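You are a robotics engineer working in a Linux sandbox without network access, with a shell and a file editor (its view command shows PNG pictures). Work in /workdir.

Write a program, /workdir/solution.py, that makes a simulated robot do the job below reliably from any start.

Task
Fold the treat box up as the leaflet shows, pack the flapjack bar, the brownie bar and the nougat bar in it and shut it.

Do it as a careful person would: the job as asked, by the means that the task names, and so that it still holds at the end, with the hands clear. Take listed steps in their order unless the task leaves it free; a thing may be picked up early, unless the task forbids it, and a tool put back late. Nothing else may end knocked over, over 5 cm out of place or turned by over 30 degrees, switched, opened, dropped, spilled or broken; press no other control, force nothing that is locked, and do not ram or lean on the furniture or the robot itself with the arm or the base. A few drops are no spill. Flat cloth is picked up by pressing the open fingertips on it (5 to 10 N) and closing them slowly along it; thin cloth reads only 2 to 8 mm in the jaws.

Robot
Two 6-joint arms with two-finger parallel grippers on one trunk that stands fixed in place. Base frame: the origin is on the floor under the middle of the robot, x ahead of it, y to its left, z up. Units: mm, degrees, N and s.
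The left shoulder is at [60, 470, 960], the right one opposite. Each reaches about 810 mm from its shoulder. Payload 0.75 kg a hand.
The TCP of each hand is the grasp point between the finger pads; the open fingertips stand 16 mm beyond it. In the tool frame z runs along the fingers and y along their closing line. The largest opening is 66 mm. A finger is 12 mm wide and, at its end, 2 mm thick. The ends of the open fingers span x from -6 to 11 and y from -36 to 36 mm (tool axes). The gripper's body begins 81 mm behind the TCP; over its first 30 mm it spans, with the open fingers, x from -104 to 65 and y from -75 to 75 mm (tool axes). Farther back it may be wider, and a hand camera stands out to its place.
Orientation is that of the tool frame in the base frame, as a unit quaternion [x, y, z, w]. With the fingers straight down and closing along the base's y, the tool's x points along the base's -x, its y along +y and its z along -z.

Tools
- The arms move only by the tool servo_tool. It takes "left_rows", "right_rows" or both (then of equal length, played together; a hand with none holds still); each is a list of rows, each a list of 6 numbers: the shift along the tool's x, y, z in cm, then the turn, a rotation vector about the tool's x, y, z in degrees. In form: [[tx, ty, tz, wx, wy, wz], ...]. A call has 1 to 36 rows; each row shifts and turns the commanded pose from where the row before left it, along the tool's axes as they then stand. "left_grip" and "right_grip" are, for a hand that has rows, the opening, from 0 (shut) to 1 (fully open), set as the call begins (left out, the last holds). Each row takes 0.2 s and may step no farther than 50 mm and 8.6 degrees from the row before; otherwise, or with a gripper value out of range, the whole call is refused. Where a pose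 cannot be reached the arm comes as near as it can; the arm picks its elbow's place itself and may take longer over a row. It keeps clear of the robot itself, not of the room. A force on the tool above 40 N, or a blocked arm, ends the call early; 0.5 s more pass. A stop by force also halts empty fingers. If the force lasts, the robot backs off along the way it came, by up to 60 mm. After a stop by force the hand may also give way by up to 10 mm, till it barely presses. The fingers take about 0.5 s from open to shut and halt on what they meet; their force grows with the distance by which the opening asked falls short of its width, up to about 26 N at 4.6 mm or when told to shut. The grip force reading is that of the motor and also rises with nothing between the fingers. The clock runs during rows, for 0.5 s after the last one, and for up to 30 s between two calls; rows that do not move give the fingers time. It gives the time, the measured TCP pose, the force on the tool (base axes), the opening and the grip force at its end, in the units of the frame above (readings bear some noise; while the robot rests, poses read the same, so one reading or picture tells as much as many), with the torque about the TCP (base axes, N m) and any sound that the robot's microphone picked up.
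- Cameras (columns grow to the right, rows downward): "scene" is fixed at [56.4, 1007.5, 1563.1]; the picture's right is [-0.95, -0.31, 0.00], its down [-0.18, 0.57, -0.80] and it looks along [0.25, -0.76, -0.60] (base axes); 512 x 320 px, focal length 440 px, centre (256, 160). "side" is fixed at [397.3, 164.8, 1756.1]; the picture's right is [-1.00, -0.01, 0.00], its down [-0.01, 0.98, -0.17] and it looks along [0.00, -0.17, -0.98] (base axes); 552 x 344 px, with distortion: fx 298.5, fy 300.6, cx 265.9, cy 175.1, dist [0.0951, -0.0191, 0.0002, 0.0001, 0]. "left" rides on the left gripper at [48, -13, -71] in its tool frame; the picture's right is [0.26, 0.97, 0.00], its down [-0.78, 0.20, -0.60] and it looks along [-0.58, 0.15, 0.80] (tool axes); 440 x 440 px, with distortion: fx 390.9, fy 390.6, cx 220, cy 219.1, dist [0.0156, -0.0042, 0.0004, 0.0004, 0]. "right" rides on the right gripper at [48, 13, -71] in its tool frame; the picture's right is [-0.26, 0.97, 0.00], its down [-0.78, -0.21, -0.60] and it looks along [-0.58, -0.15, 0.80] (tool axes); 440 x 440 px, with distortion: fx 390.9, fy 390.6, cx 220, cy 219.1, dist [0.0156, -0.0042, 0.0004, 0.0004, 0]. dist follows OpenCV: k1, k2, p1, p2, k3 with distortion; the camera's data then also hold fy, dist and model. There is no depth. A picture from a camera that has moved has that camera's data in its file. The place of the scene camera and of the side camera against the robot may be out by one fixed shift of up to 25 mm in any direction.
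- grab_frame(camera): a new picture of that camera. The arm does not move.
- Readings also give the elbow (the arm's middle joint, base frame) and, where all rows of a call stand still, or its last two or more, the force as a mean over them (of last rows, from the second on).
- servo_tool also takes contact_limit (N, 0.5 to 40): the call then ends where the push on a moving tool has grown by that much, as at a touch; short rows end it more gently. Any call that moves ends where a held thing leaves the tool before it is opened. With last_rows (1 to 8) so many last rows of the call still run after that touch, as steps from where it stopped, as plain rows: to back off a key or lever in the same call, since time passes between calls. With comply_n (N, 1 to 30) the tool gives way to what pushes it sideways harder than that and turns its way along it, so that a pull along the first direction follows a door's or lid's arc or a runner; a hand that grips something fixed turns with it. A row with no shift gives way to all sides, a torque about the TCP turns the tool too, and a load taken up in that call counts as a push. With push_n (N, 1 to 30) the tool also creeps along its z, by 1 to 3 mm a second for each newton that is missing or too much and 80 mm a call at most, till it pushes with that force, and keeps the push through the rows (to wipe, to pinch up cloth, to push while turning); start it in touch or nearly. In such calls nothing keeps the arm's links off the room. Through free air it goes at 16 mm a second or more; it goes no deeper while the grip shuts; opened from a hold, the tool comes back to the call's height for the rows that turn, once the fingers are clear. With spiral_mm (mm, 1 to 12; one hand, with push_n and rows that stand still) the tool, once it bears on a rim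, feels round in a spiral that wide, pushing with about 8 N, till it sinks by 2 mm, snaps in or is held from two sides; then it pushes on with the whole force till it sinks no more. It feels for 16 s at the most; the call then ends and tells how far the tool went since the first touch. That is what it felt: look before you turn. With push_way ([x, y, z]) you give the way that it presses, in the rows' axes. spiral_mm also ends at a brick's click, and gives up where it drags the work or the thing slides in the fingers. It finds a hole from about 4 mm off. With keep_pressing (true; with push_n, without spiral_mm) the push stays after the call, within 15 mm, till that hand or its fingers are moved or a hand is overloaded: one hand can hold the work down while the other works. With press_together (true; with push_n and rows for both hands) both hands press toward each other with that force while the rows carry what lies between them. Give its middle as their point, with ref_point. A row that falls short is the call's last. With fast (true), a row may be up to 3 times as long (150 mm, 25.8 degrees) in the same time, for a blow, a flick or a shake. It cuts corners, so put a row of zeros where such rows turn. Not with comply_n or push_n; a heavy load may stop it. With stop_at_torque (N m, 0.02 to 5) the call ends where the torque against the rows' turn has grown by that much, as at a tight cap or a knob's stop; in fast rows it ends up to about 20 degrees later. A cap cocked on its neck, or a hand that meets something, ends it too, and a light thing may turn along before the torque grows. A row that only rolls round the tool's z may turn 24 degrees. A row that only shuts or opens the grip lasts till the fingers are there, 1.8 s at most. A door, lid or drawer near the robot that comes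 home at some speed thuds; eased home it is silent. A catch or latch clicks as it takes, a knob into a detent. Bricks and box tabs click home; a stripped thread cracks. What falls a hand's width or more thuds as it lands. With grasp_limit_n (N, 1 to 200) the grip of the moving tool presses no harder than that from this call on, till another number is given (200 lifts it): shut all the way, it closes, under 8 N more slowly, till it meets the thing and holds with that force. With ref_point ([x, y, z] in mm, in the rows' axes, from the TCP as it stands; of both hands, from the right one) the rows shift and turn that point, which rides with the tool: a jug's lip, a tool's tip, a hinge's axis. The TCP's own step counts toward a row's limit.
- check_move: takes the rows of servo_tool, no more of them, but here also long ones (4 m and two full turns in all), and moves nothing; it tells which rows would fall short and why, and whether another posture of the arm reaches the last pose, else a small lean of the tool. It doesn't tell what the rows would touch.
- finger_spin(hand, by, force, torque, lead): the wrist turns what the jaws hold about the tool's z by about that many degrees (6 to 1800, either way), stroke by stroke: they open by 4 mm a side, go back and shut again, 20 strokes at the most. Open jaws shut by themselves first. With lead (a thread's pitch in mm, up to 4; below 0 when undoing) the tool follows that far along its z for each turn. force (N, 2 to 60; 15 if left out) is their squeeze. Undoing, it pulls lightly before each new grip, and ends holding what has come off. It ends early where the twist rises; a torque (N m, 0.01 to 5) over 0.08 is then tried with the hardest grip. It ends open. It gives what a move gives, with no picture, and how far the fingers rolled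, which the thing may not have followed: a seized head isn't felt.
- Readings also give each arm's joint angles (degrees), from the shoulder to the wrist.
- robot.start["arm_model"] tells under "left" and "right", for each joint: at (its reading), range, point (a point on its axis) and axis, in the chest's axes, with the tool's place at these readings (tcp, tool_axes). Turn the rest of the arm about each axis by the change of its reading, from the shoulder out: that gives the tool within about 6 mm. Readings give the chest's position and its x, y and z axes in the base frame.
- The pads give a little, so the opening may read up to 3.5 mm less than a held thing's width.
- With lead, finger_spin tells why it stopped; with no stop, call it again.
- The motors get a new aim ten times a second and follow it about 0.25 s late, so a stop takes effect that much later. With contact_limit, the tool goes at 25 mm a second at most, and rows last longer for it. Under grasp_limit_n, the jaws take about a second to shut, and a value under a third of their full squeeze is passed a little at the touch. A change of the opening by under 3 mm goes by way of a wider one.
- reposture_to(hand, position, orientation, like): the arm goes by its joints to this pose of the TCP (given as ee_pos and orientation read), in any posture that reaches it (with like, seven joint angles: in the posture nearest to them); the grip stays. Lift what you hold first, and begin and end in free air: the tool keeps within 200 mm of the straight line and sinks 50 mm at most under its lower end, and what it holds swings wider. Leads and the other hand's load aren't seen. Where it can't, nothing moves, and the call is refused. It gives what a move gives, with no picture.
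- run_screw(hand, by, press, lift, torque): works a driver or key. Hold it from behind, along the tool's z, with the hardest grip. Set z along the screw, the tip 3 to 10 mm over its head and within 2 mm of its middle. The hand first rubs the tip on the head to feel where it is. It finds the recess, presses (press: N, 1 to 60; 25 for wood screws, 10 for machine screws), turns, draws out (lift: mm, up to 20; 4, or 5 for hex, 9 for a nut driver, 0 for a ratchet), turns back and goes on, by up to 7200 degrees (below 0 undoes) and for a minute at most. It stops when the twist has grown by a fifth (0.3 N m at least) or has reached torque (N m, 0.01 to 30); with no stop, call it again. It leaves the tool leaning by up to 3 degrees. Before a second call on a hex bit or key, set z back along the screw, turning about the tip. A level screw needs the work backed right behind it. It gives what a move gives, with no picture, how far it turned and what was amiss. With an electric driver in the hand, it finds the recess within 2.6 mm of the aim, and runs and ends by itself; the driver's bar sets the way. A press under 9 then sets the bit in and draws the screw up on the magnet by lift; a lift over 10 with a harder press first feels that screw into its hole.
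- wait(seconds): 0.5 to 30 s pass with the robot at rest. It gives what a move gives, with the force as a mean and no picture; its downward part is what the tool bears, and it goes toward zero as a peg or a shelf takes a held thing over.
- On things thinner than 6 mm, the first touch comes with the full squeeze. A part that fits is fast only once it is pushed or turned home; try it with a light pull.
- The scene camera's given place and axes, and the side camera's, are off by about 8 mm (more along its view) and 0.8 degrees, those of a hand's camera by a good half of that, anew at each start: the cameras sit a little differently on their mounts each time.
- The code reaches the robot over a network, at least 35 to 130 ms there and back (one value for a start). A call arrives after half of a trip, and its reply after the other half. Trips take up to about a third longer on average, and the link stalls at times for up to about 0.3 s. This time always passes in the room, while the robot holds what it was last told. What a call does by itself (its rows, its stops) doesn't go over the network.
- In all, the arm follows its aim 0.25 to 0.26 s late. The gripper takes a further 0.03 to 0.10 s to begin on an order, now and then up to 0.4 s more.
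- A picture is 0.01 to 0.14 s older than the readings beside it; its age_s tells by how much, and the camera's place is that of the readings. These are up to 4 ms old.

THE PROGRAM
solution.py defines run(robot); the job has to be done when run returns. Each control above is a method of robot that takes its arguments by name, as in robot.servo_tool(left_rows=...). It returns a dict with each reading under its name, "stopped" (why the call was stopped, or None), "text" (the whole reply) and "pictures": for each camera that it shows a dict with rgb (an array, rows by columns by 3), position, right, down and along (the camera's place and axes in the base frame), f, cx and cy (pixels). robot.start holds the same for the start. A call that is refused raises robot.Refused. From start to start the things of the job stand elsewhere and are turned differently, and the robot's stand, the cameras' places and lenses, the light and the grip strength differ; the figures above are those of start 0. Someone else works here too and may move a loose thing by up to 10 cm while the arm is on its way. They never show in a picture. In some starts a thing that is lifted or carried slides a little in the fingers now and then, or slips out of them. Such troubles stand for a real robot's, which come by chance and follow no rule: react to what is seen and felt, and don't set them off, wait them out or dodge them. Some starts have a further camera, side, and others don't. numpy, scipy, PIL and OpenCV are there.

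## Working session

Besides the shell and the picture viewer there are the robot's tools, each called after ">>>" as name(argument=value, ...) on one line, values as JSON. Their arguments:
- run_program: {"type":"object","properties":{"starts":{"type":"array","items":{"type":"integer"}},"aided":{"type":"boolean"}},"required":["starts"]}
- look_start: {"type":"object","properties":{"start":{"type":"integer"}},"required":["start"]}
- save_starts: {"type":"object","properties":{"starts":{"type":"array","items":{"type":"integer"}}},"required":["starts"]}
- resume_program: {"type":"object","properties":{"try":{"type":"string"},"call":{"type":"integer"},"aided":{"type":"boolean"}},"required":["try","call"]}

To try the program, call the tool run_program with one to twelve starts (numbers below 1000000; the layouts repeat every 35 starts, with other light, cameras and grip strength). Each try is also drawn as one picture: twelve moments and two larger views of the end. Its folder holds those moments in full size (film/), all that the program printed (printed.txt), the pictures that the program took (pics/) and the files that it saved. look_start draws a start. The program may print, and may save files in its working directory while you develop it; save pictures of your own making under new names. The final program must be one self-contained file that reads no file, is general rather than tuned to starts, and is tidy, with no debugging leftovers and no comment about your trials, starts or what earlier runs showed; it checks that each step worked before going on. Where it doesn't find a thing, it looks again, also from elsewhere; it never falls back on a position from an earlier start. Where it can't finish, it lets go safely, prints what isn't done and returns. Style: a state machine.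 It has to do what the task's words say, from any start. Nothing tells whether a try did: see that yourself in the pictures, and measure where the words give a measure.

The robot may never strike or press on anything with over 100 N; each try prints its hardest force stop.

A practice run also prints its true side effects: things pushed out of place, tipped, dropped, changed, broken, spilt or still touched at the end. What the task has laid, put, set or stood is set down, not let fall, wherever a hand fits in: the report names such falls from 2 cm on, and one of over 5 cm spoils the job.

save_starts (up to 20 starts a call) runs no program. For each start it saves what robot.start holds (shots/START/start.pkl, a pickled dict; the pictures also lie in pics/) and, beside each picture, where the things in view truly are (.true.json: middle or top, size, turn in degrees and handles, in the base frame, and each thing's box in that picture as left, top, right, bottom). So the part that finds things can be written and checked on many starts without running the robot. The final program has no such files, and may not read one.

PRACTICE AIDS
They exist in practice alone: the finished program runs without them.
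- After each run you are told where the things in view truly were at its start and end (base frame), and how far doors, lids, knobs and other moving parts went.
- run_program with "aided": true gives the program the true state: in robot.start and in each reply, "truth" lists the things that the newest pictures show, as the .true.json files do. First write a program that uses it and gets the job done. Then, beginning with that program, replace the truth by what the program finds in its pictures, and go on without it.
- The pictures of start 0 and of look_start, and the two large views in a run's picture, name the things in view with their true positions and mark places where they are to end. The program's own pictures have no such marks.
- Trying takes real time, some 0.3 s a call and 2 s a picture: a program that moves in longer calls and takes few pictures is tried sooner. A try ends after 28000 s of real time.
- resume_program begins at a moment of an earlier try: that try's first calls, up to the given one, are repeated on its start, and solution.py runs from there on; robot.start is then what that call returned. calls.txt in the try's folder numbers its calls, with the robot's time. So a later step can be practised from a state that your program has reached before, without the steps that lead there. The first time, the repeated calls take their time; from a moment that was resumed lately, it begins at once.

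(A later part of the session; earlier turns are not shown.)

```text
truly, at the start (base frame, mm): treat box middle [376.0, -62.0, 742.0], turned 12.0 degrees; flapjack bar middle [305.0, -243.0, 753.0], turned 55.0 degrees; treat box inside top [376.0, -60.0, 743.0], turned 12.0 degrees; brownie bar middle [461.0, -236.0, 753.0], turned 105.0 degrees; nougat bar middle [628.0, -263.0, 749.0], turned -112.0 degrees; treat box back wall middle [354.0, 47.0, 741.0], turned to 0.0 degrees (shut 90.0, open 0.0); treat box left back ear middle [236.0, 22.0, 741.0], turned to 0.0 degrees (shut 90.0, open 0.0); treat box right back ear middle [472.0, 71.0, 741.0], turned to 0.0 degrees (shut 90.0, open 0.0); treat box left side middle [258.0, -86.0, 742.0], turned to 0.0 degrees (shut 90.0, open 0.0); treat box lid middle [332.0, 150.0, 741.0], turned to 0.0 degrees (shut 90.0, open 0.0); treat box inner wall middle [410.0, -223.0, 741.0], turned to 0.0 degrees (shut 90.0, open 0.0); treat box right side middle [494.0, -37.0, 742.0], turned to -0.0 degrees (shut 90.0, open 0.0); treat box wall top middle [404.0, -197.0, 742.0], turned to -0.0 degrees (shut 90.0, open 0.0); treat box left lid wing middle [223.0, 131.0, 741.0], turned to 0.0 degrees (shut 90.0, open 0.0); treat box left front ear middle [281.0, -196.0, 741.0], turned to -0.0 degrees (shut 90.0, open 0.0); treat box right lid wing middle [440.0, 176.0, 741.0], turned to 0.0 degrees (shut 90.0, open 0.0)
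truly, at the end (base frame, mm): treat box middle [406.0, 13.0, 741.0], turned 0.0 degrees; flapjack bar middle [348.0, 20.0, 753.0], turned 90.0 degrees; treat box inside top [406.0, 15.0, 743.0], turned 0.0 degrees; brownie bar middle [411.0, 17.0, 753.0], turned 91.0 degrees; nougat bar middle [467.0, 16.0, 752.0], turned -90.0 degrees; thumb screw middle [475.0, 465.0, 763.0], turned 90.0 degrees; thumb screw middle [415.0, 465.0, 763.0], turned 90.0 degrees; parts pad middle [415.0, 540.0, 750.0], turned -90.0 degrees; camera cover middle [443.0, 570.0, 755.0], turned -90.0 degrees; face plate middle [340.0, 570.0, 761.0], turned -90.0 degrees; treat box right back ear middle [476.0, 97.0, 766.0], turned to 89.4 degrees (shut 90.0, open 0.0); treat box back wall middle [406.0, 101.0, 766.0], turned to 87.5 degrees (shut 90.0, open 0.0); treat box wall top middle [407.0, -71.0, 789.0], turned to 93.4 degrees (shut 90.0, open 0.0); treat box right front ear middle [474.0, -70.0, 766.0], turned to 89.6 degrees (shut 90.0, open 0.0); treat box front wall middle [407.0, -74.0, 766.0], turned to 89.4 degrees (shut 90.0, open 0.0); treat box inner wall middle [407.0, -67.0, 766.0], turned to 85.7 degrees (shut 90.0, open 0.0)
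truly, parts that move: treat box back wall turns from 90 (shut) to 0 (open) degrees: 0 at the start, -0.3 to 90.5 on the way, 87.5 at the end; treat box left back ear turns from 90 (shut) to 0 (open) degrees: 0 at the start, -28 to 147.2 on the way, 89.4 at the end; treat box right back ear turns from 90 (shut) to 0 (open) degrees: 0 at the start, -31.2 to 151.8 on the way, 89.4 at the end; treat box left side turns from 90 (shut) to 0 (open) degrees: 0 at the start, 0 to 146.5 on the way, 89.8 at the end; treat box lid turns from 90 (shut) to 0 (open) degrees: 0 at the start, -0.6 to 94.7 on the way, 94.7 at the end; treat box inner wall turns from 90 (shut) to 0 (open) degrees: 0 at the start, 0 to 105.1 on the way, 85.7 at the end; treat box right side turns from 90 (shut) to 0 (open) degrees: -0 at the start, -0 to 147.5 on the way, 89.8 at the end; treat box wall top turns from 90 (shut) to 0 (open) degrees: -0 at the start, -0 to 97.9 on the way, 93.4 at the end

start 94: the program ran to its end; ended at 1987 s after 980 calls; force stops 0; side effects: none; picture: runs/080_start94/film.png
truly, at the start (base frame, mm): treat box middle [486.0, 163.0, 742.0], turned 19.0 degrees; flapjack bar middle [314.0, -106.0, 750.0], turned -75.0 degrees; treat box inside top [485.0, 165.0, 743.0], turned 19.0 degrees; brownie bar middle [474.0, -156.0, 750.0], turned 86.0 degrees; nougat bar middle [606.0, -185.0, 749.0], turned 175.0 degrees; treat box left front ear middle [408.0, 18.0, 742.0], turned to 0.0 degrees (shut 90.0, open 0.0); treat box left back ear middle [336.0, 229.0, 742.0], turned to -0.0 degrees (shut 90.0, open 0.0); treat box left side middle [371.0, 124.0, 742.0], turned to -0.0 degrees (shut 90.0, open 0.0); treat box inner wall middle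 [539.0, 7.0, 742.0], turned to 0.0 degrees (shut 90.0, open 0.0); treat box back wall middle [450.0, 268.0, 742.0], turned to -0.1 degrees (shut 90.0, open 0.0); treat box wall top middle [530.0, 33.0, 742.0], turned to 0.0 degrees (shut 90.0, open 0.0); treat box left lid wing middle [310.0, 335.0, 741.0], turned to 0.0 degrees (shut 90.0, open 0.0); treat box front wall middle [521.0, 59.0, 742.0], turned to 0.0 degrees (shut 90.0, open 0.0); treat box lid middle [415.0, 368.0, 741.0], turned to 0.1 degrees (shut 90.0, open 0.0); treat box right back ear middle [564.0, 307.0, 742.0], turned to -0.0 degrees (shut 90.0, open 0.0); treat box right side middle [600.0, 203.0, 742.0], turned to -0.0 degrees (shut 90.0, open 0.0)
truly, at the end (base frame, mm): treat box middle [401.0, 24.0, 741.0], turned 0.0 degrees; flapjack bar middle [343.0, 29.0, 753.0], turned -90.0 degrees; treat box inside top [401.0, 26.0, 743.0], turned 0.0 degrees; brownie bar middle [406.0, 36.0, 753.0], turned -89.0 degrees; nougat bar middle [463.0, 34.0, 752.0], turned -90.0 degrees; thumb screw middle [465.0, 565.0, 763.0], turned 90.0 degrees; thumb screw middle [525.0, 565.0, 763.0], turned 90.0 degrees; treat box right back ear middle [470.0, 108.0, 766.0], turned to 89.4 degrees (shut 90.0, open 0.0); treat box back wall middle [401.0, 112.0, 766.0], turned to 87.5 degrees (shut 90.0, open 0.0); parts pad middle [465.0, 640.0, 750.0], turned -90.0 degrees; treat box wall top middle [401.0, -59.0, 789.0], turned to 93.7 degrees (shut 90.0, open 0.0); camera cover middle [493.0, 670.0, 755.0], turned -90.0 degrees; face plate middle [390.0, 670.0, 761.0], turned -90.0 degrees; treat box right front ear middle [468.0, -59.0, 766.0], turned to 89.6 degrees (shut 90.0, open 0.0); treat box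 left back ear middle [331.0, 108.0, 766.0], turned to 89.4 degrees (shut 90.0, open 0.0); treat box front wall middle [401.0, -63.0, 766.0], turned to 89.4 degrees (shut 90.0, open 0.0)
truly, parts that move: treat box left front ear turns from 90 (shut) to 0 (open) degrees: 0 at the start, -54.1 to 140.6 on the way, 89.6 at the end; treat box left back ear turns from 90 (shut) to 0 (open) degrees: -0 at the start, -54 to 146.9 on the way, 89.4 at the end; treat box left side turns from 90 (shut) to 0 (open) degrees: -0 at the start, -0 to 154.3 on the way, 89.8 at the end; treat box inner wall turns from 90 (shut) to 0 (open) degrees: 0 at the start, -0.3 to 107.8 on the way, 85.5 at the end; treat box back wall turns from 90 (shut) to 0 (open) degrees: -0.1 at the start, -1 to 90.5 on the way, 87.5 at the end; treat box wall top turns from 90 (shut) to 0 (open) degrees: 0 at the start, -0.1 to 97.7 on the way, 93.7 at the end; treat box left lid wing turns from 90 (shut) to 0 (open) degrees: 0 at the start, 0 to 162.3 on the way, 93.5 at the end; treat box front wall turns from 90 (shut) to 0 (open) degrees: 0 at the start, -0.1 to 90.6 on the way, 89.4 at the end

start 95: the program ran to its end; ended at 1759 s after 862 calls; force stops 0; side effects: none; picture: runs/080_start95/film.png
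truly, at the start (base frame, mm): treat box middle [484.0, 155.0, 741.0], turned 11.0 degrees; flapjack bar middle [347.0, -150.0, 750.0], turned 48.0 degrees; treat box inside top [484.0, 156.0, 743.0], turned 11.0 degrees; brownie bar middle [467.0, -119.0, 750.0], turned -66.0 degrees; nougat bar middle [607.0, -158.0, 749.0], turned 53.0 degrees; treat box left side middle [365.0, 132.0, 741.0], turned to 0.0 degrees (shut 90.0, open 0.0); treat box left back ear middle [345.0, 241.0, 741.0], turned to 0.0 degrees (shut 90.0, open 0.0); treat box back wall middle [463.0, 264.0, 741.0], turned to -0.0 degrees (shut 90.0, open 0.0); treat box left lid wing middle [334.0, 350.0, 741.0], turned to 0.0 degrees (shut 90.0, open 0.0); treat box left front ear middle [386.0, 22.0, 741.0], turned to -0.0 degrees (shut 90.0, open 0.0); treat box lid middle [444.0, 367.0, 741.0], turned to 0.0 degrees (shut 90.0, open 0.0); treat box front wall middle [504.0, 46.0, 741.0], turned to -0.0 degrees (shut 90.0, open 0.0); treat box wall top middle [510.0, 19.0, 741.0], turned to -0.0 degrees (shut 90.0, open 0.0); treat box right side middle [602.0, 177.0, 741.0], turned to 0.0 degrees (shut 90.0, open 0.0); treat box right back ear middle [582.0, 285.0, 741.0], turned to 0.0 degrees (shut 90.0, open 0.0); treat box inner wall middle [515.0, -7.0, 741.0], turned to 0.0 degrees (shut 90.0, open 0.0)
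truly, at the end (base frame, mm): treat box middle [408.0, 14.0, 741.0], turned -1.0 degrees; flapjack bar middle [349.0, 21.0, 753.0], turned -91.0 degrees; treat box inside top [408.0, 16.0, 743.0], turned -1.0 degrees; brownie bar middle [411.0, 21.0, 753.0], turned 89.0 degrees; nougat bar middle [470.0, 21.0, 752.0], turned 89.0 degrees; thumb screw middle [465.0, 565.0, 763.0], turned 90.0 degrees; thumb screw middle [525.0, 565.0, 763.0], turned 90.0 degrees; parts pad middle [465.0, 640.0, 750.0], turned -90.0 degrees; treat box right back ear middle [479.0, 96.0, 766.0], turned to 89.4 degrees (shut 90.0, open 0.0); box leaflet middle [756.0, 173.0, 873.0], turned -93.0 degrees; treat box back wall middle [409.0, 102.0, 766.0], turned to 87.5 degrees (shut 90.0, open 0.0); treat box wall top middle [406.0, -69.0, 789.0], turned to 93.6 degrees (shut 90.0, open 0.0); camera cover middle [493.0, 670.0, 755.0], turned -90.0 degrees; face plate middle [390.0, 670.0, 761.0], turned -90.0 degrees; treat box right front ear middle [473.0, -70.0, 766.0], turned to 89.6 degrees (shut 90.0, open 0.0); treat box left back ear middle [340.0, 99.0, 766.0], turned to 89.4 degrees (shut 90.0, open 0.0)
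truly, parts that move: treat box left side turns from 90 (shut) to 0 (open) degrees: 0 at the start, 0 to 146 on the way, 89.8 at the end; treat box left back ear turns from 90 (shut) to 0 (open) degrees: 0 at the start, -27.2 to 148.5 on the way, 89.4 at the end; treat box back wall turns from 90 (shut) to 0 (open) degrees: -0 at the start, -0.2 to 90.5 on the way, 87.5 at the end; treat box left lid wing turns from 90 (shut) to 0 (open) degrees: 0 at the start, 0 to 161.5 on the way, 93.8 at the end; treat box left front ear turns from 90 (shut) to 0 (open) degrees: -0 at the start, -27.3 to 145 on the way, 89.6 at the end; treat box lid turns from 90 (shut) to 0 (open) degrees: 0 at the start, -0.6 to 94.7 on the way, 94.7 at the end; treat box front wall turns from 90 (shut) to 0 (open) degrees: -0 at the start, -0 to 90.7 on the way, 89.4 at the end; treat box wall top turns from 90 (shut) to 0 (open) degrees: -0 at the start, -0.1 to 98.6 on the way, 93.6 at the end

start 96: the program ran to its end; ended at 1723 s after 825 calls; force stops 0; side effects: none; picture: runs/080_start96/film.png
truly, at the start (base frame, mm): treat box middle [389.0, 29.0, 741.0], turned 23.0 degrees; flapjack bar middle [499.0, -267.0, 750.0], turned 180.0 degrees; treat box inside top [389.0, 31.0, 743.0], turned 23.0 degrees; brownie bar middle [655.0, -262.0, 750.0], turned -20.0 degrees; nougat bar middle [520.0, -172.0, 749.0], turned -168.0 degrees; treat box back wall middle [346.0, 131.0, 741.0], turned to -0.0 degrees (shut 90.0, open 0.0); treat box inner wall middle [453.0, -123.0, 741.0], turned to -0.0 degrees (shut 90.0, open 0.0); treat box left side middle [278.0, -18.0, 741.0], turned to 0.0 degrees (shut 90.0, open 0.0); treat box left front ear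 middle [322.0, -121.0, 741.0], turned to -0.0 degrees (shut 90.0, open 0.0); treat box left back ear middle [235.0, 84.0, 741.0], turned to 0.0 degrees (shut 90.0, open 0.0); treat box wall top middle [443.0, -98.0, 741.0], turned to -0.0 degrees (shut 90.0, open 0.0); treat box front wall middle [432.0, -73.0, 741.0], turned to -0.0 degrees (shut 90.0, open 0.0); treat box right side middle [500.0, 76.0, 741.0], turned to 0.0 degrees (shut 90.0, open 0.0); treat box right back ear middle [457.0, 178.0, 741.0], turned to 0.0 degrees (shut 90.0, open 0.0); treat box lid middle [305.0, 228.0, 741.0], turned to -0.0 degrees (shut 90.0, open 0.0); treat box left lid wing middle [202.0, 188.0, 741.0], turned to 0.0 degrees (shut 90.0, open 0.0)
truly, at the end (base frame, mm): treat box middle [401.0, 27.0, 741.0], turned 0.0 degrees; flapjack bar middle [344.0, 30.0, 753.0], turned 90.0 degrees; treat box inside top [401.0, 29.0, 743.0], turned 0.0 degrees; brownie bar middle [406.0, 34.0, 753.0], turned 90.0 degrees; nougat bar middle [461.0, 32.0, 752.0], turned -89.0 degrees; thumb screw middle [465.0, 515.0, 763.0], turned 90.0 degrees; thumb screw middle [525.0, 515.0, 763.0], turned 90.0 degrees; parts pad middle [465.0, 590.0, 750.0], turned -90.0 degrees; camera cover middle [493.0, 620.0, 755.0], turned -90.0 degrees; face plate middle [390.0, 620.0, 761.0], turned -90.0 degrees; treat box right back ear middle [471.0, 110.0, 766.0], turned to 89.4 degrees (shut 90.0, open 0.0); treat box back wall middle [401.0, 115.0, 766.0], turned to 87.5 degrees (shut 90.0, open 0.0); treat box left back ear middle [331.0, 111.0, 766.0], turned to 89.4 degrees (shut 90.0, open 0.0); treat box wall top middle [400.0, -56.0, 789.0], turned to 93.4 degrees (shut 90.0, open 0.0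); treat box right front ear middle [467.0, -57.0, 766.0], turned to 89.6 degrees (shut 90.0, open 0.0); treat box front wall middle [400.0, -60.0, 766.0], turned to 89.4 degrees (shut 90.0, open 0.0)
truly, parts that move: treat box back wall turns from 90 (shut) to 0 (open) degrees: -0 at the start, -0.2 to 90.5 on the way, 87.5 at the end; treat box inner wall turns from 90 (shut) to 0 (open) degrees: -0 at the start, -0.1 to 108.1 on the way, 85.7 at the end; treat box left side turns from 90 (shut) to 0 (open) degrees: 0 at the start, 0 to 145.8 on the way, 89.8 at the end; treat box left front ear turns from 90 (shut) to 0 (open) degrees: -0 at the start, -26.8 to 144.7 on the way, 89.6 at the end; treat box left back ear turns from 90 (shut) to 0 (open) degrees: 0 at the start, -26.8 to 149.1 on the way, 89.4 at the end; treat box wall top turns from 90 (shut) to 0 (open) degrees: -0 at the start, -0 to 97.7 on the way, 93.4 at the end; treat box front wall turns from 90 (shut) to 0 (open) degrees: -0 at the start, -0.1 to 90.6 on the way, 89.4 at the end; treat box right side turns from 90 (shut) to 0 (open) degrees: 0 at the start, 0 to 148.2 on the way, 89.8 at the end

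start 97: the program ran to its end; ended at 2213 s after 1092 calls; force stops 2, the hardest at 40 N; side effects: none; picture: runs/080_start97/film.png
truly, at the start (base frame, mm): treat box middle [447.0, 51.0, 741.0], turned 0.0 degrees; flapjack bar middle [320.0, -190.0, 750.0], turned -71.0 degrees; treat box inside top [447.0, 52.0, 743.0], turned 0.0 degrees; brownie bar middle [450.0, -221.0, 750.0], turned -124.0 degrees; nougat bar middle [565.0, -273.0, 749.0], turned -108.0 degrees; treat box left side middle [326.0, 51.0, 741.0], turned to 0.0 degrees (shut 90.0, open 0.0); treat box left front ear middle [325.0, -61.0, 741.0], turned to -0.0 degrees (shut 90.0, open 0.0); treat box left back ear middle [327.0, 161.0, 741.0], turned to 0.0 degrees (shut 90.0, open 0.0); treat box front wall middle [446.0, -60.0, 741.0], turned to -0.0 degrees (shut 90.0, open 0.0); treat box back wall middle [447.0, 161.0, 741.0], turned to -0.0 degrees (shut 90.0, open 0.0); treat box wall top middle [446.0, -88.0, 741.0], turned to -0.0 degrees (shut 90.0, open 0.0); treat box inner wall middle [446.0, -114.0, 741.0], turned to 0.0 degrees (shut 90.0, open 0.0); treat box right side middle [567.0, 50.0, 741.0], turned to 0.0 degrees (shut 90.0, open 0.0); treat box left lid wing middle [337.0, 271.0, 741.0], turned to 0.0 degrees (shut 90.0, open 0.0); treat box lid middle [448.0, 267.0, 741.0], turned to 0.0 degrees (shut 90.0, open 0.0); treat box right front ear middle [566.0, -63.0, 741.0], turned to -0.0 degrees (shut 90.0, open 0.0)
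truly, at the end (base frame, mm): treat box middle [402.0, 16.0, 741.0], turned 1.0 degrees; flapjack bar middle [345.0, 21.0, 753.0], turned -89.0 degrees; treat box inside top [402.0, 17.0, 743.0], turned 1.0 degrees; brownie bar middle [406.0, 27.0, 753.0], turned -89.0 degrees; nougat bar middle [463.0, 23.0, 752.0], turned -89.0 degrees; thumb screw middle [465.0, 465.0, 763.0], turned 90.0 degrees; thumb screw middle [525.0, 465.0, 763.0], turned 90.0 degrees; parts pad middle [465.0, 540.0, 750.0], turned -90.0 degrees; camera cover middle [493.0, 570.0, 755.0], turned -90.0 degrees; face plate middle [390.0, 570.0, 761.0], turned -90.0 degrees; treat box right back ear middle [470.0, 101.0, 766.0], turned to 89.4 degrees (shut 90.0, open 0.0); treat box back wall middle [400.0, 103.0, 766.0], turned to 87.5 degrees (shut 90.0, open 0.0); treat box wall top middle [404.0, -68.0, 789.0], turned to 93.8 degrees (shut 90.0, open 0.0); treat box left back ear middle [331.0, 98.0, 766.0], turned to 89.4 degrees (shut 90.0, open 0.0); treat box front wall middle [404.0, -71.0, 766.0], turned to 89.4 degrees (shut 90.0, open 0.0); treat box inner wall middle [404.0, -64.0, 765.0], turned to 85.3 degrees (shut 90.0, open 0.0)
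truly, parts that move: treat box left side turns from 90 (shut) to 0 (open) degrees: 0 at the start, 0 to 160.9 on the way, 89.8 at the end; treat box left front ear turns from 90 (shut) to 0 (open) degrees: -0 at the start, -77.8 to 0.1 on the way, -69 at the end; treat box left back ear turns from 90 (shut) to 0 (open) degrees: 0 at the start, -77.8 to 147 on the way, 89.4 at the end; treat box front wall turns from 90 (shut) to 0 (open) degrees: -0 at the start, -0.1 to 90.5 on the way, 89.4 at the end; treat box back wall turns from 90 (shut) to 0 (open) degrees: -0 at the start, -0.7 to 90.7 on the way, 87.5 at the end; treat box wall top turns from 90 (shut) to 0 (open) degrees: -0 at the start, -0 to 97.8 on the way, 93.8 at the end; treat box inner wall turns from 90 (shut) to 0 (open) degrees: 0 at the start, -0.1 to 107.7 on the way, 85.3 at the end; treat box right side turns from 90 (shut) to 0 (open) degrees: 0 at the start, 0 to 149.7 on the way, 89.8 at the end

start 98: the program ran to its end; ended at 2108 s after 993 calls; force stops 1, the hardest at 40 N; side effects: none; picture: runs/080_start98/film.png
truly, at the start (base frame, mm): treat box middle [354.0, 94.0, 742.0], turned 33.0 degrees; flapjack bar middle [312.0, -193.0, 750.0], turned -26.0 degrees; treat box inside top [353.0, 96.0, 743.0], turned 33.0 degrees; brownie bar middle [644.0, -185.0, 750.0], turned -34.0 degrees; nougat bar middle [444.0, -188.0, 749.0], turned 180.0 degrees; treat box left front ear middle [315.0, -66.0, 742.0], turned to -0.0 degrees (shut 90.0, open 0.0); treat box inner wall middle [445.0, -44.0, 742.0], turned to 0.0 degrees (shut 90.0, open 0.0); treat box wall top middle [430.0, -21.0, 742.0], turned to 0.0 degrees (shut 90.0, open 0.0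); treat box left side middle [253.0, 28.0, 742.0], turned to -0.0 degrees (shut 90.0, open 0.0); treat box front wall middle [415.0, 1.0, 742.0], turned to 0.0 degrees (shut 90.0, open 0.0); treat box back wall middle [294.0, 187.0, 742.0], turned to -0.1 degrees (shut 90.0, open 0.0); treat box right side middle [455.0, 160.0, 742.0], turned to -0.0 degrees (shut 90.0, open 0.0); treat box left back ear middle [193.0, 120.0, 742.0], turned to -0.0 degrees (shut 90.0, open 0.0); treat box right front ear middle [517.0, 66.0, 742.0], turned to -0.0 degrees (shut 90.0, open 0.0); treat box right back ear middle [395.0, 252.0, 742.0], turned to -0.0 degrees (shut 90.0, open 0.0); treat box lid middle [236.0, 275.0, 741.0], turned to 0.1 degrees (shut 90.0, open 0.0)
truly, at the end (base frame, mm): treat box middle [394.0, 25.0, 741.0], turned 0.0 degrees; flapjack bar middle [336.0, 30.0, 753.0], turned -90.0 degrees; treat box inside top [394.0, 27.0, 743.0], turned 0.0 degrees; brownie bar middle [397.0, 33.0, 753.0], turned 90.0 degrees; nougat bar middle [454.0, 32.0, 752.0], turned -90.0 degrees; thumb screw middle [475.0, 515.0, 763.0], turned 90.0 degrees; thumb screw middle [415.0, 515.0, 763.0], turned 90.0 degrees; box leaflet middle [691.0, 171.0, 873.0], turned -92.0 degrees; parts pad middle [415.0, 590.0, 750.0], turned -90.0 degrees; camera cover middle [443.0, 620.0, 755.0], turned -90.0 degrees; treat box right back ear middle [463.0, 109.0, 766.0], turned to 89.4 degrees (shut 90.0, open 0.0); treat box back wall middle [393.0, 113.0, 766.0], turned to 87.5 degrees (shut 90.0, open 0.0); face plate middle [340.0, 620.0, 761.0], turned -90.0 degrees; treat box wall top middle [394.0, -59.0, 789.0], turned to 93.6 degrees (shut 90.0, open 0.0); treat box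 left back ear middle [324.0, 108.0, 765.0], turned to 89.4 degrees (shut 90.0, open 0.0); treat box front wall middle [394.0, -62.0, 766.0], turned to 89.4 degrees (shut 90.0, open 0.0)
truly, parts that move: treat box left front ear turns from 90 (shut) to 0 (open) degrees: -0 at the start, -46.1 to 144 on the way, 89.6 at the end; treat box inner wall turns from 90 (shut) to 0 (open) degrees: 0 at the start, 0 to 107.5 on the way, 85.5 at the end; treat box wall top turns from 90 (shut) to 0 (open) degrees: 0 at the start, 0 to 98.4 on the way, 93.6 at the end; treat box left side turns from 90 (shut) to 0 (open) degrees: -0 at the start, -0 to 150.6 on the way, 90 at the end; treat box front wall turns from 90 (shut) to 0 (open) degrees: 0 at the start, 0 to 90.8 on the way, 89.4 at the end; treat box back wall turns from 90 (shut) to 0 (open) degrees: -0.1 at the start, -0.2 to 90.5 on the way, 87.5 at the end; treat box right side turns from 90 (shut) to 0 (open) degrees: -0 at the start, -0 to 145.1 on the way, 89.8 at the end; treat box left back ear turns from 90 (shut) to 0 (open) degrees: -0 at the start, -46 to 148.3 on the way, 89.4 at the end

start 99: the program ran to its end; ended at 1818 s after 933 calls; force stops 1, the hardest at 40 N; side effects: none; picture: runs/080_start99/film.png
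truly, at the start (base frame, mm): treat box middle [368.0, 110.0, 741.0], turned -3.0 degrees; flapjack bar middle [310.0, -96.0, 752.0], turned 1.0 degrees; treat box inside top [368.0, 112.0, 743.0], turned -3.0 degrees; brownie bar middle [591.0, -126.0, 750.0], turned -79.0 degrees; nougat bar middle [463.0, -149.0, 749.0], turned 54.0 degrees; treat box inner wall middle [359.0, -55.0, 741.0], turned to -0.0 degrees (shut 90.0, open 0.0); treat box wall top middle [361.0, -28.0, 741.0], turned to -0.0 degrees (shut 90.0, open 0.0); treat box front wall middle [362.0, 0.0, 742.0], turned to -0.0 degrees (shut 90.0, open 0.0); treat box left side middle [248.0, 117.0, 741.0], turned to 0.0 degrees (shut 90.0, open 0.0); treat box back wall middle [374.0, 221.0, 741.0], turned to 0.0 degrees (shut 90.0, open 0.0); treat box left back ear middle [254.0, 227.0, 741.0], turned to 0.0 degrees (shut 90.0, open 0.0); treat box left front ear middle [242.0, 5.0, 742.0], turned to -0.0 degrees (shut 90.0, open 0.0); treat box right front ear middle [482.0, -9.0, 742.0], turned to -0.0 degrees (shut 90.0, open 0.0); treat box lid middle [380.0, 326.0, 741.0], turned to 0.0 degrees (shut 90.0, open 0.0); treat box right side middle [489.0, 104.0, 741.0], turned to -0.0 degrees (shut 90.0, open 0.0); treat box left lid wing middle [270.0, 335.0, 741.0], turned to 0.0 degrees (shut 90.0, open 0.0)
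truly, at the end (base frame, mm): treat box middle [401.0, 26.0, 741.0], turned -1.0 degrees; flapjack bar middle [345.0, 40.0, 753.0], turned -91.0 degrees; treat box inside top [401.0, 27.0, 743.0], turned -1.0 degrees; brownie bar middle [403.0, 37.0, 753.0], turned -91.0 degrees; nougat bar middle [460.0, 30.0, 752.0], turned 89.0 degrees; thumb screw middle [475.0, 565.0, 763.0], turned 90.0 degrees; thumb screw middle [415.0, 565.0, 763.0], turned 90.0 degrees; box leaflet middle [712.0, 196.0, 873.0], turned -85.0 degrees; treat box right back ear middle [472.0, 107.0, 766.0], turned to 89.4 degrees (shut 90.0, open 0.0); treat box back wall middle [403.0, 113.0, 766.0], turned to 87.5 degrees (shut 90.0, open 0.0); parts pad middle [415.0, 640.0, 750.0], turned -90.0 degrees; camera cover middle [443.0, 670.0, 755.0], turned -90.0 degrees; treat box wall top middle [398.0, -58.0, 789.0], turned to 93.4 degrees (shut 90.0, open 0.0); treat box left back ear middle [333.0, 111.0, 765.0], turned to 89.4 degrees (shut 90.0, open 0.0); treat box right front ear middle [466.0, -60.0, 766.0], turned to 89.6 degrees (shut 90.0, open 0.0); treat box front wall middle [398.0, -61.0, 766.0], turned to 89.4 degrees (shut 90.0, open 0.0)
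truly, parts that move: treat box inner wall turns from 90 (shut) to 0 (open) degrees: -0 at the start, -0.1 to 107.6 on the way, 85.7 at the end; treat box wall top turns from 90 (shut) to 0 (open) degrees: -0 at the start, -0 to 98.1 on the way, 93.4 at the end; treat box front wall turns from 90 (shut) to 0 (open) degrees: -0 at the start, -0.1 to 90.7 on the way, 89.4 at the end; treat box left side turns from 90 (shut) to 0 (open) degrees: 0 at the start, 0 to 153.8 on the way, 90.2 at the end; treat box back wall turns from 90 (shut) to 0 (open) degrees: 0 at the start, -0.4 to 90.5 on the way, 87.5 at the end; treat box left back ear turns from 90 (shut) to 0 (open) degrees: 0 at the start, -55.8 to 148.7 on the way, 89.4 at the end; treat box left front ear turns from 90 (shut) to 0 (open) degrees: -0 at the start, -55.9 to 144.3 on the way, 89.6 at the end; treat box right front ear turns from 90 (shut) to 0 (open) degrees: -0 at the start, -24.7 to 152.1 on the way, 89.6 at the end

start 100: the program ran to its end; ended at 1967 s after 978 calls; force stops 0; side effects: none; picture: runs/080_start100/film.png
truly, at the start (base frame, mm): treat box middle [437.0, 110.0, 742.0], turned 9.0 degrees; flapjack bar middle [383.0, -61.0, 753.0], turned -8.0 degrees; treat box inside top [436.0, 111.0, 743.0], turned 9.0 degrees; brownie bar middle [512.0, -116.0, 750.0], turned 4.0 degrees; nougat bar middle [643.0, -153.0, 749.0], turned 18.0 degrees; treat box left side middle [317.0, 92.0, 742.0], turned to 0.0 degrees (shut 90.0, open 0.0); treat box left back ear middle [301.0, 201.0, 741.0], turned to 0.0 degrees (shut 90.0, open 0.0); treat box left front ear middle [334.0, -19.0, 741.0], turned to -0.0 degrees (shut 90.0, open 0.0); treat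 box back wall middle [420.0, 219.0, 741.0], turned to 0.0 degrees (shut 90.0, open 0.0); treat box front wall middle [453.0, 0.0, 741.0], turned to -0.0 degrees (shut 90.0, open 0.0); treat box wall top middle [457.0, -27.0, 741.0], turned to 0.0 degrees (shut 90.0, open 0.0); treat box inner wall middle [461.0, -54.0, 741.0], turned to 0.0 degrees (shut 90.0, open 0.0); treat box left lid wing middle [295.0, 310.0, 741.0], turned to 0.0 degrees (shut 90.0, open 0.0); treat box right side middle [556.0, 127.0, 742.0], turned to -0.0 degrees (shut 90.0, open 0.0); treat box lid middle [405.0, 324.0, 741.0], turned to 0.0 degrees (shut 90.0, open 0.0); treat box right back ear middle [539.0, 236.0, 742.0], turned to 0.0 degrees (shut 90.0, open 0.0)
truly, at the end (base frame, mm): treat box middle [409.0, 24.0, 741.0], turned 1.0 degrees; flapjack bar middle [351.0, 24.0, 753.0], turned -89.0 degrees; treat box inside top [409.0, 26.0, 743.0], turned 1.0 degrees; brownie bar middle [411.0, 28.0, 753.0], turned 92.0 degrees; nougat bar middle [465.0, 28.0, 752.0], turned 91.0 degrees; thumb screw middle [515.0, 615.0, 763.0], turned 90.0 degrees; thumb screw middle [575.0, 615.0, 763.0], turned 90.0 degrees; treat box right back ear middle [477.0, 109.0, 766.0], turned to 89.4 degrees (shut 90.0, open 0.0); treat box back wall middle [407.0, 112.0, 766.0], turned to 87.5 degrees (shut 90.0, open 0.0); treat box wall top middle [412.0, -60.0, 789.0], turned to 93.4 degrees (shut 90.0, open 0.0); box leaflet middle [787.0, 168.0, 873.0], turned -102.0 degrees; treat box left back ear middle [338.0, 106.0, 766.0], turned to 89.4 degrees (shut 90.0, open 0.0); treat box right front ear middle [479.0, -58.0, 766.0], turned to 89.6 degrees (shut 90.0, open 0.0); treat box front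 wall middle [412.0, -63.0, 766.0], turned to 89.4 degrees (shut 90.0, open 0.0); treat box inner wall middle [411.0, -56.0, 766.0], turned to 85.7 degrees (shut 90.0, open 0.0); parts pad middle [515.0, 690.0, 750.0], turned -90.0 degrees
truly, parts that move: treat box left side turns from 90 (shut) to 0 (open) degrees: 0 at the start, 0 to 151.7 on the way, 89.7 at the end; treat box left back ear turns from 90 (shut) to 0 (open) degrees: 0 at the start, -48.6 to 148.6 on the way, 89.4 at the end; treat box left front ear turns from 90 (shut) to 0 (open) degrees: -0 at the start, -48.6 to 142.8 on the way, 89.6 at the end; treat box back wall turns from 90 (shut) to 0 (open) degrees: 0 at the start, -0.5 to 90.5 on the way, 87.5 at the end; treat box front wall turns from 90 (shut) to 0 (open) degrees: -0 at the start, -0.1 to 90.7 on the way, 89.4 at the end; treat box wall top turns from 90 (shut) to 0 (open) degrees: 0 at the start, 0 to 97.5 on the way, 93.4 at the end; treat box inner wall turns from 90 (shut) to 0 (open) degrees: 0 at the start, -0.1 to 108.6 on the way, 85.7 at the end; treat box left lid wing turns from 90 (shut) to 0 (open) degrees: 0 at the start, 0 to 161 on the way, 93.4 at the end

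start 101: the program ran to its end; ended at 1909 s after 947 calls; force stops 2, the hardest at 40 N; side effects: none; picture: runs/080_start101/film.png
truly, at the start (base frame, mm): treat box middle [400.0, 112.0, 741.0], turned -12.0 degrees; flapjack bar middle [290.0, -172.0, 750.0], turned -91.0 degrees; treat box inside top [400.0, 113.0, 743.0], turned -12.0 degrees; brownie bar middle [417.0, -170.0, 750.0], turned -114.0 degrees; nougat bar middle [546.0, -222.0, 749.0], turned 148.0 degrees; treat box left side middle [282.0, 137.0, 741.0], turned to 0.0 degrees (shut 90.0, open 0.0); treat box left front ear middle [258.0, 27.0, 741.0], turned to -0.0 degrees (shut 90.0, open 0.0); treat box front wall middle [376.0, 3.0, 741.0], turned to -0.0 degrees (shut 90.0, open 0.0); treat box wall top middle [371.0, -23.0, 741.0], turned to -0.0 degrees (shut 90.0, open 0.0); treat box inner wall middle [365.0, -50.0, 741.0], turned to 0.0 degrees (shut 90.0, open 0.0); treat box left back ear middle [305.0, 245.0, 741.0], turned to 0.0 degrees (shut 90.0, open 0.0); treat box back wall middle [423.0, 220.0, 741.0], turned to -0.0 degrees (shut 90.0, open 0.0); treat box right front ear middle [494.0, -23.0, 741.0], turned to -0.0 degrees (shut 90.0, open 0.0); treat box right side middle [518.0, 87.0, 741.0], turned to 0.0 degrees (shut 90.0, open 0.0); treat box left lid wing middle [337.0, 349.0, 741.0], turned to 0.0 degrees (shut 90.0, open 0.0); treat box right back ear middle [540.0, 194.0, 741.0], turned to 0.0 degrees (shut 90.0, open 0.0)
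truly, at the end (base frame, mm): treat box middle [407.0, 25.0, 741.0], turned 0.0 degrees; flapjack bar middle [349.0, 32.0, 753.0], turned -89.0 degrees; treat box inside top [407.0, 26.0, 743.0], turned 0.0 degrees; brownie bar middle [411.0, 29.0, 753.0], turned -90.0 degrees; nougat bar middle [467.0, 29.0, 752.0], turned 90.0 degrees; thumb screw middle [475.0, 515.0, 763.0], turned 90.0 degrees; thumb screw middle [415.0, 515.0, 763.0], turned 90.0 degrees; parts pad middle [415.0, 590.0, 750.0], turned -90.0 degrees; camera cover middle [443.0, 620.0, 755.0], turned -90.0 degrees; treat box right back ear middle [477.0, 108.0, 766.0], turned to 89.4 degrees (shut 90.0, open 0.0); treat box back wall middle [407.0, 112.0, 766.0], turned to 87.5 degrees (shut 90.0, open 0.0); face plate middle [340.0, 620.0, 761.0], turned -90.0 degrees; treat box left back ear middle [337.0, 108.0, 766.0], turned to 89.4 degrees (shut 90.0, open 0.0); box leaflet middle [677.0, 71.0, 873.0], turned -93.0 degrees; treat box wall top middle [408.0, -59.0, 789.0], turned to 93.7 degrees (shut 90.0, open 0.0); treat box right front ear middle [475.0, -59.0, 766.0], turned to 89.6 degrees (shut 90.0, open 0.0)
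truly, parts that move: treat box left side turns from 90 (shut) to 0 (open) degrees: 0 at the start, 0 to 146.7 on the way, 89.8 at the end; treat box left front ear turns from 90 (shut) to 0 (open) degrees: -0 at the start, -27.9 to 142.7 on the way, 89.6 at the end; treat box front wall turns from 90 (shut) to 0 (open) degrees: -0 at the start, -0.1 to 90.5 on the way, 89.4 at the end; treat box wall top turns from 90 (shut) to 0 (open) degrees: -0 at the start, -0 to 97.7 on the way, 93.7 at the end; treat box inner wall turns from 90 (shut) to 0 (open) degrees: 0 at the start, -0.1 to 107.4 on the way, 85.4 at the end; treat box left back ear turns from 90 (shut) to 0 (open) degrees: 0 at the start, -27.9 to 148.4 on the way, 89.4 at the end; treat box back wall turns from 90 (shut) to 0 (open) degrees: -0 at the start, -0.2 to 90.5 on the way, 87.5 at the end; treat box right front ear turns from 90 (shut) to 0 (open) degrees: -0 at the start, -28.5 to 157.9 on the way, 89.6 at the end
```

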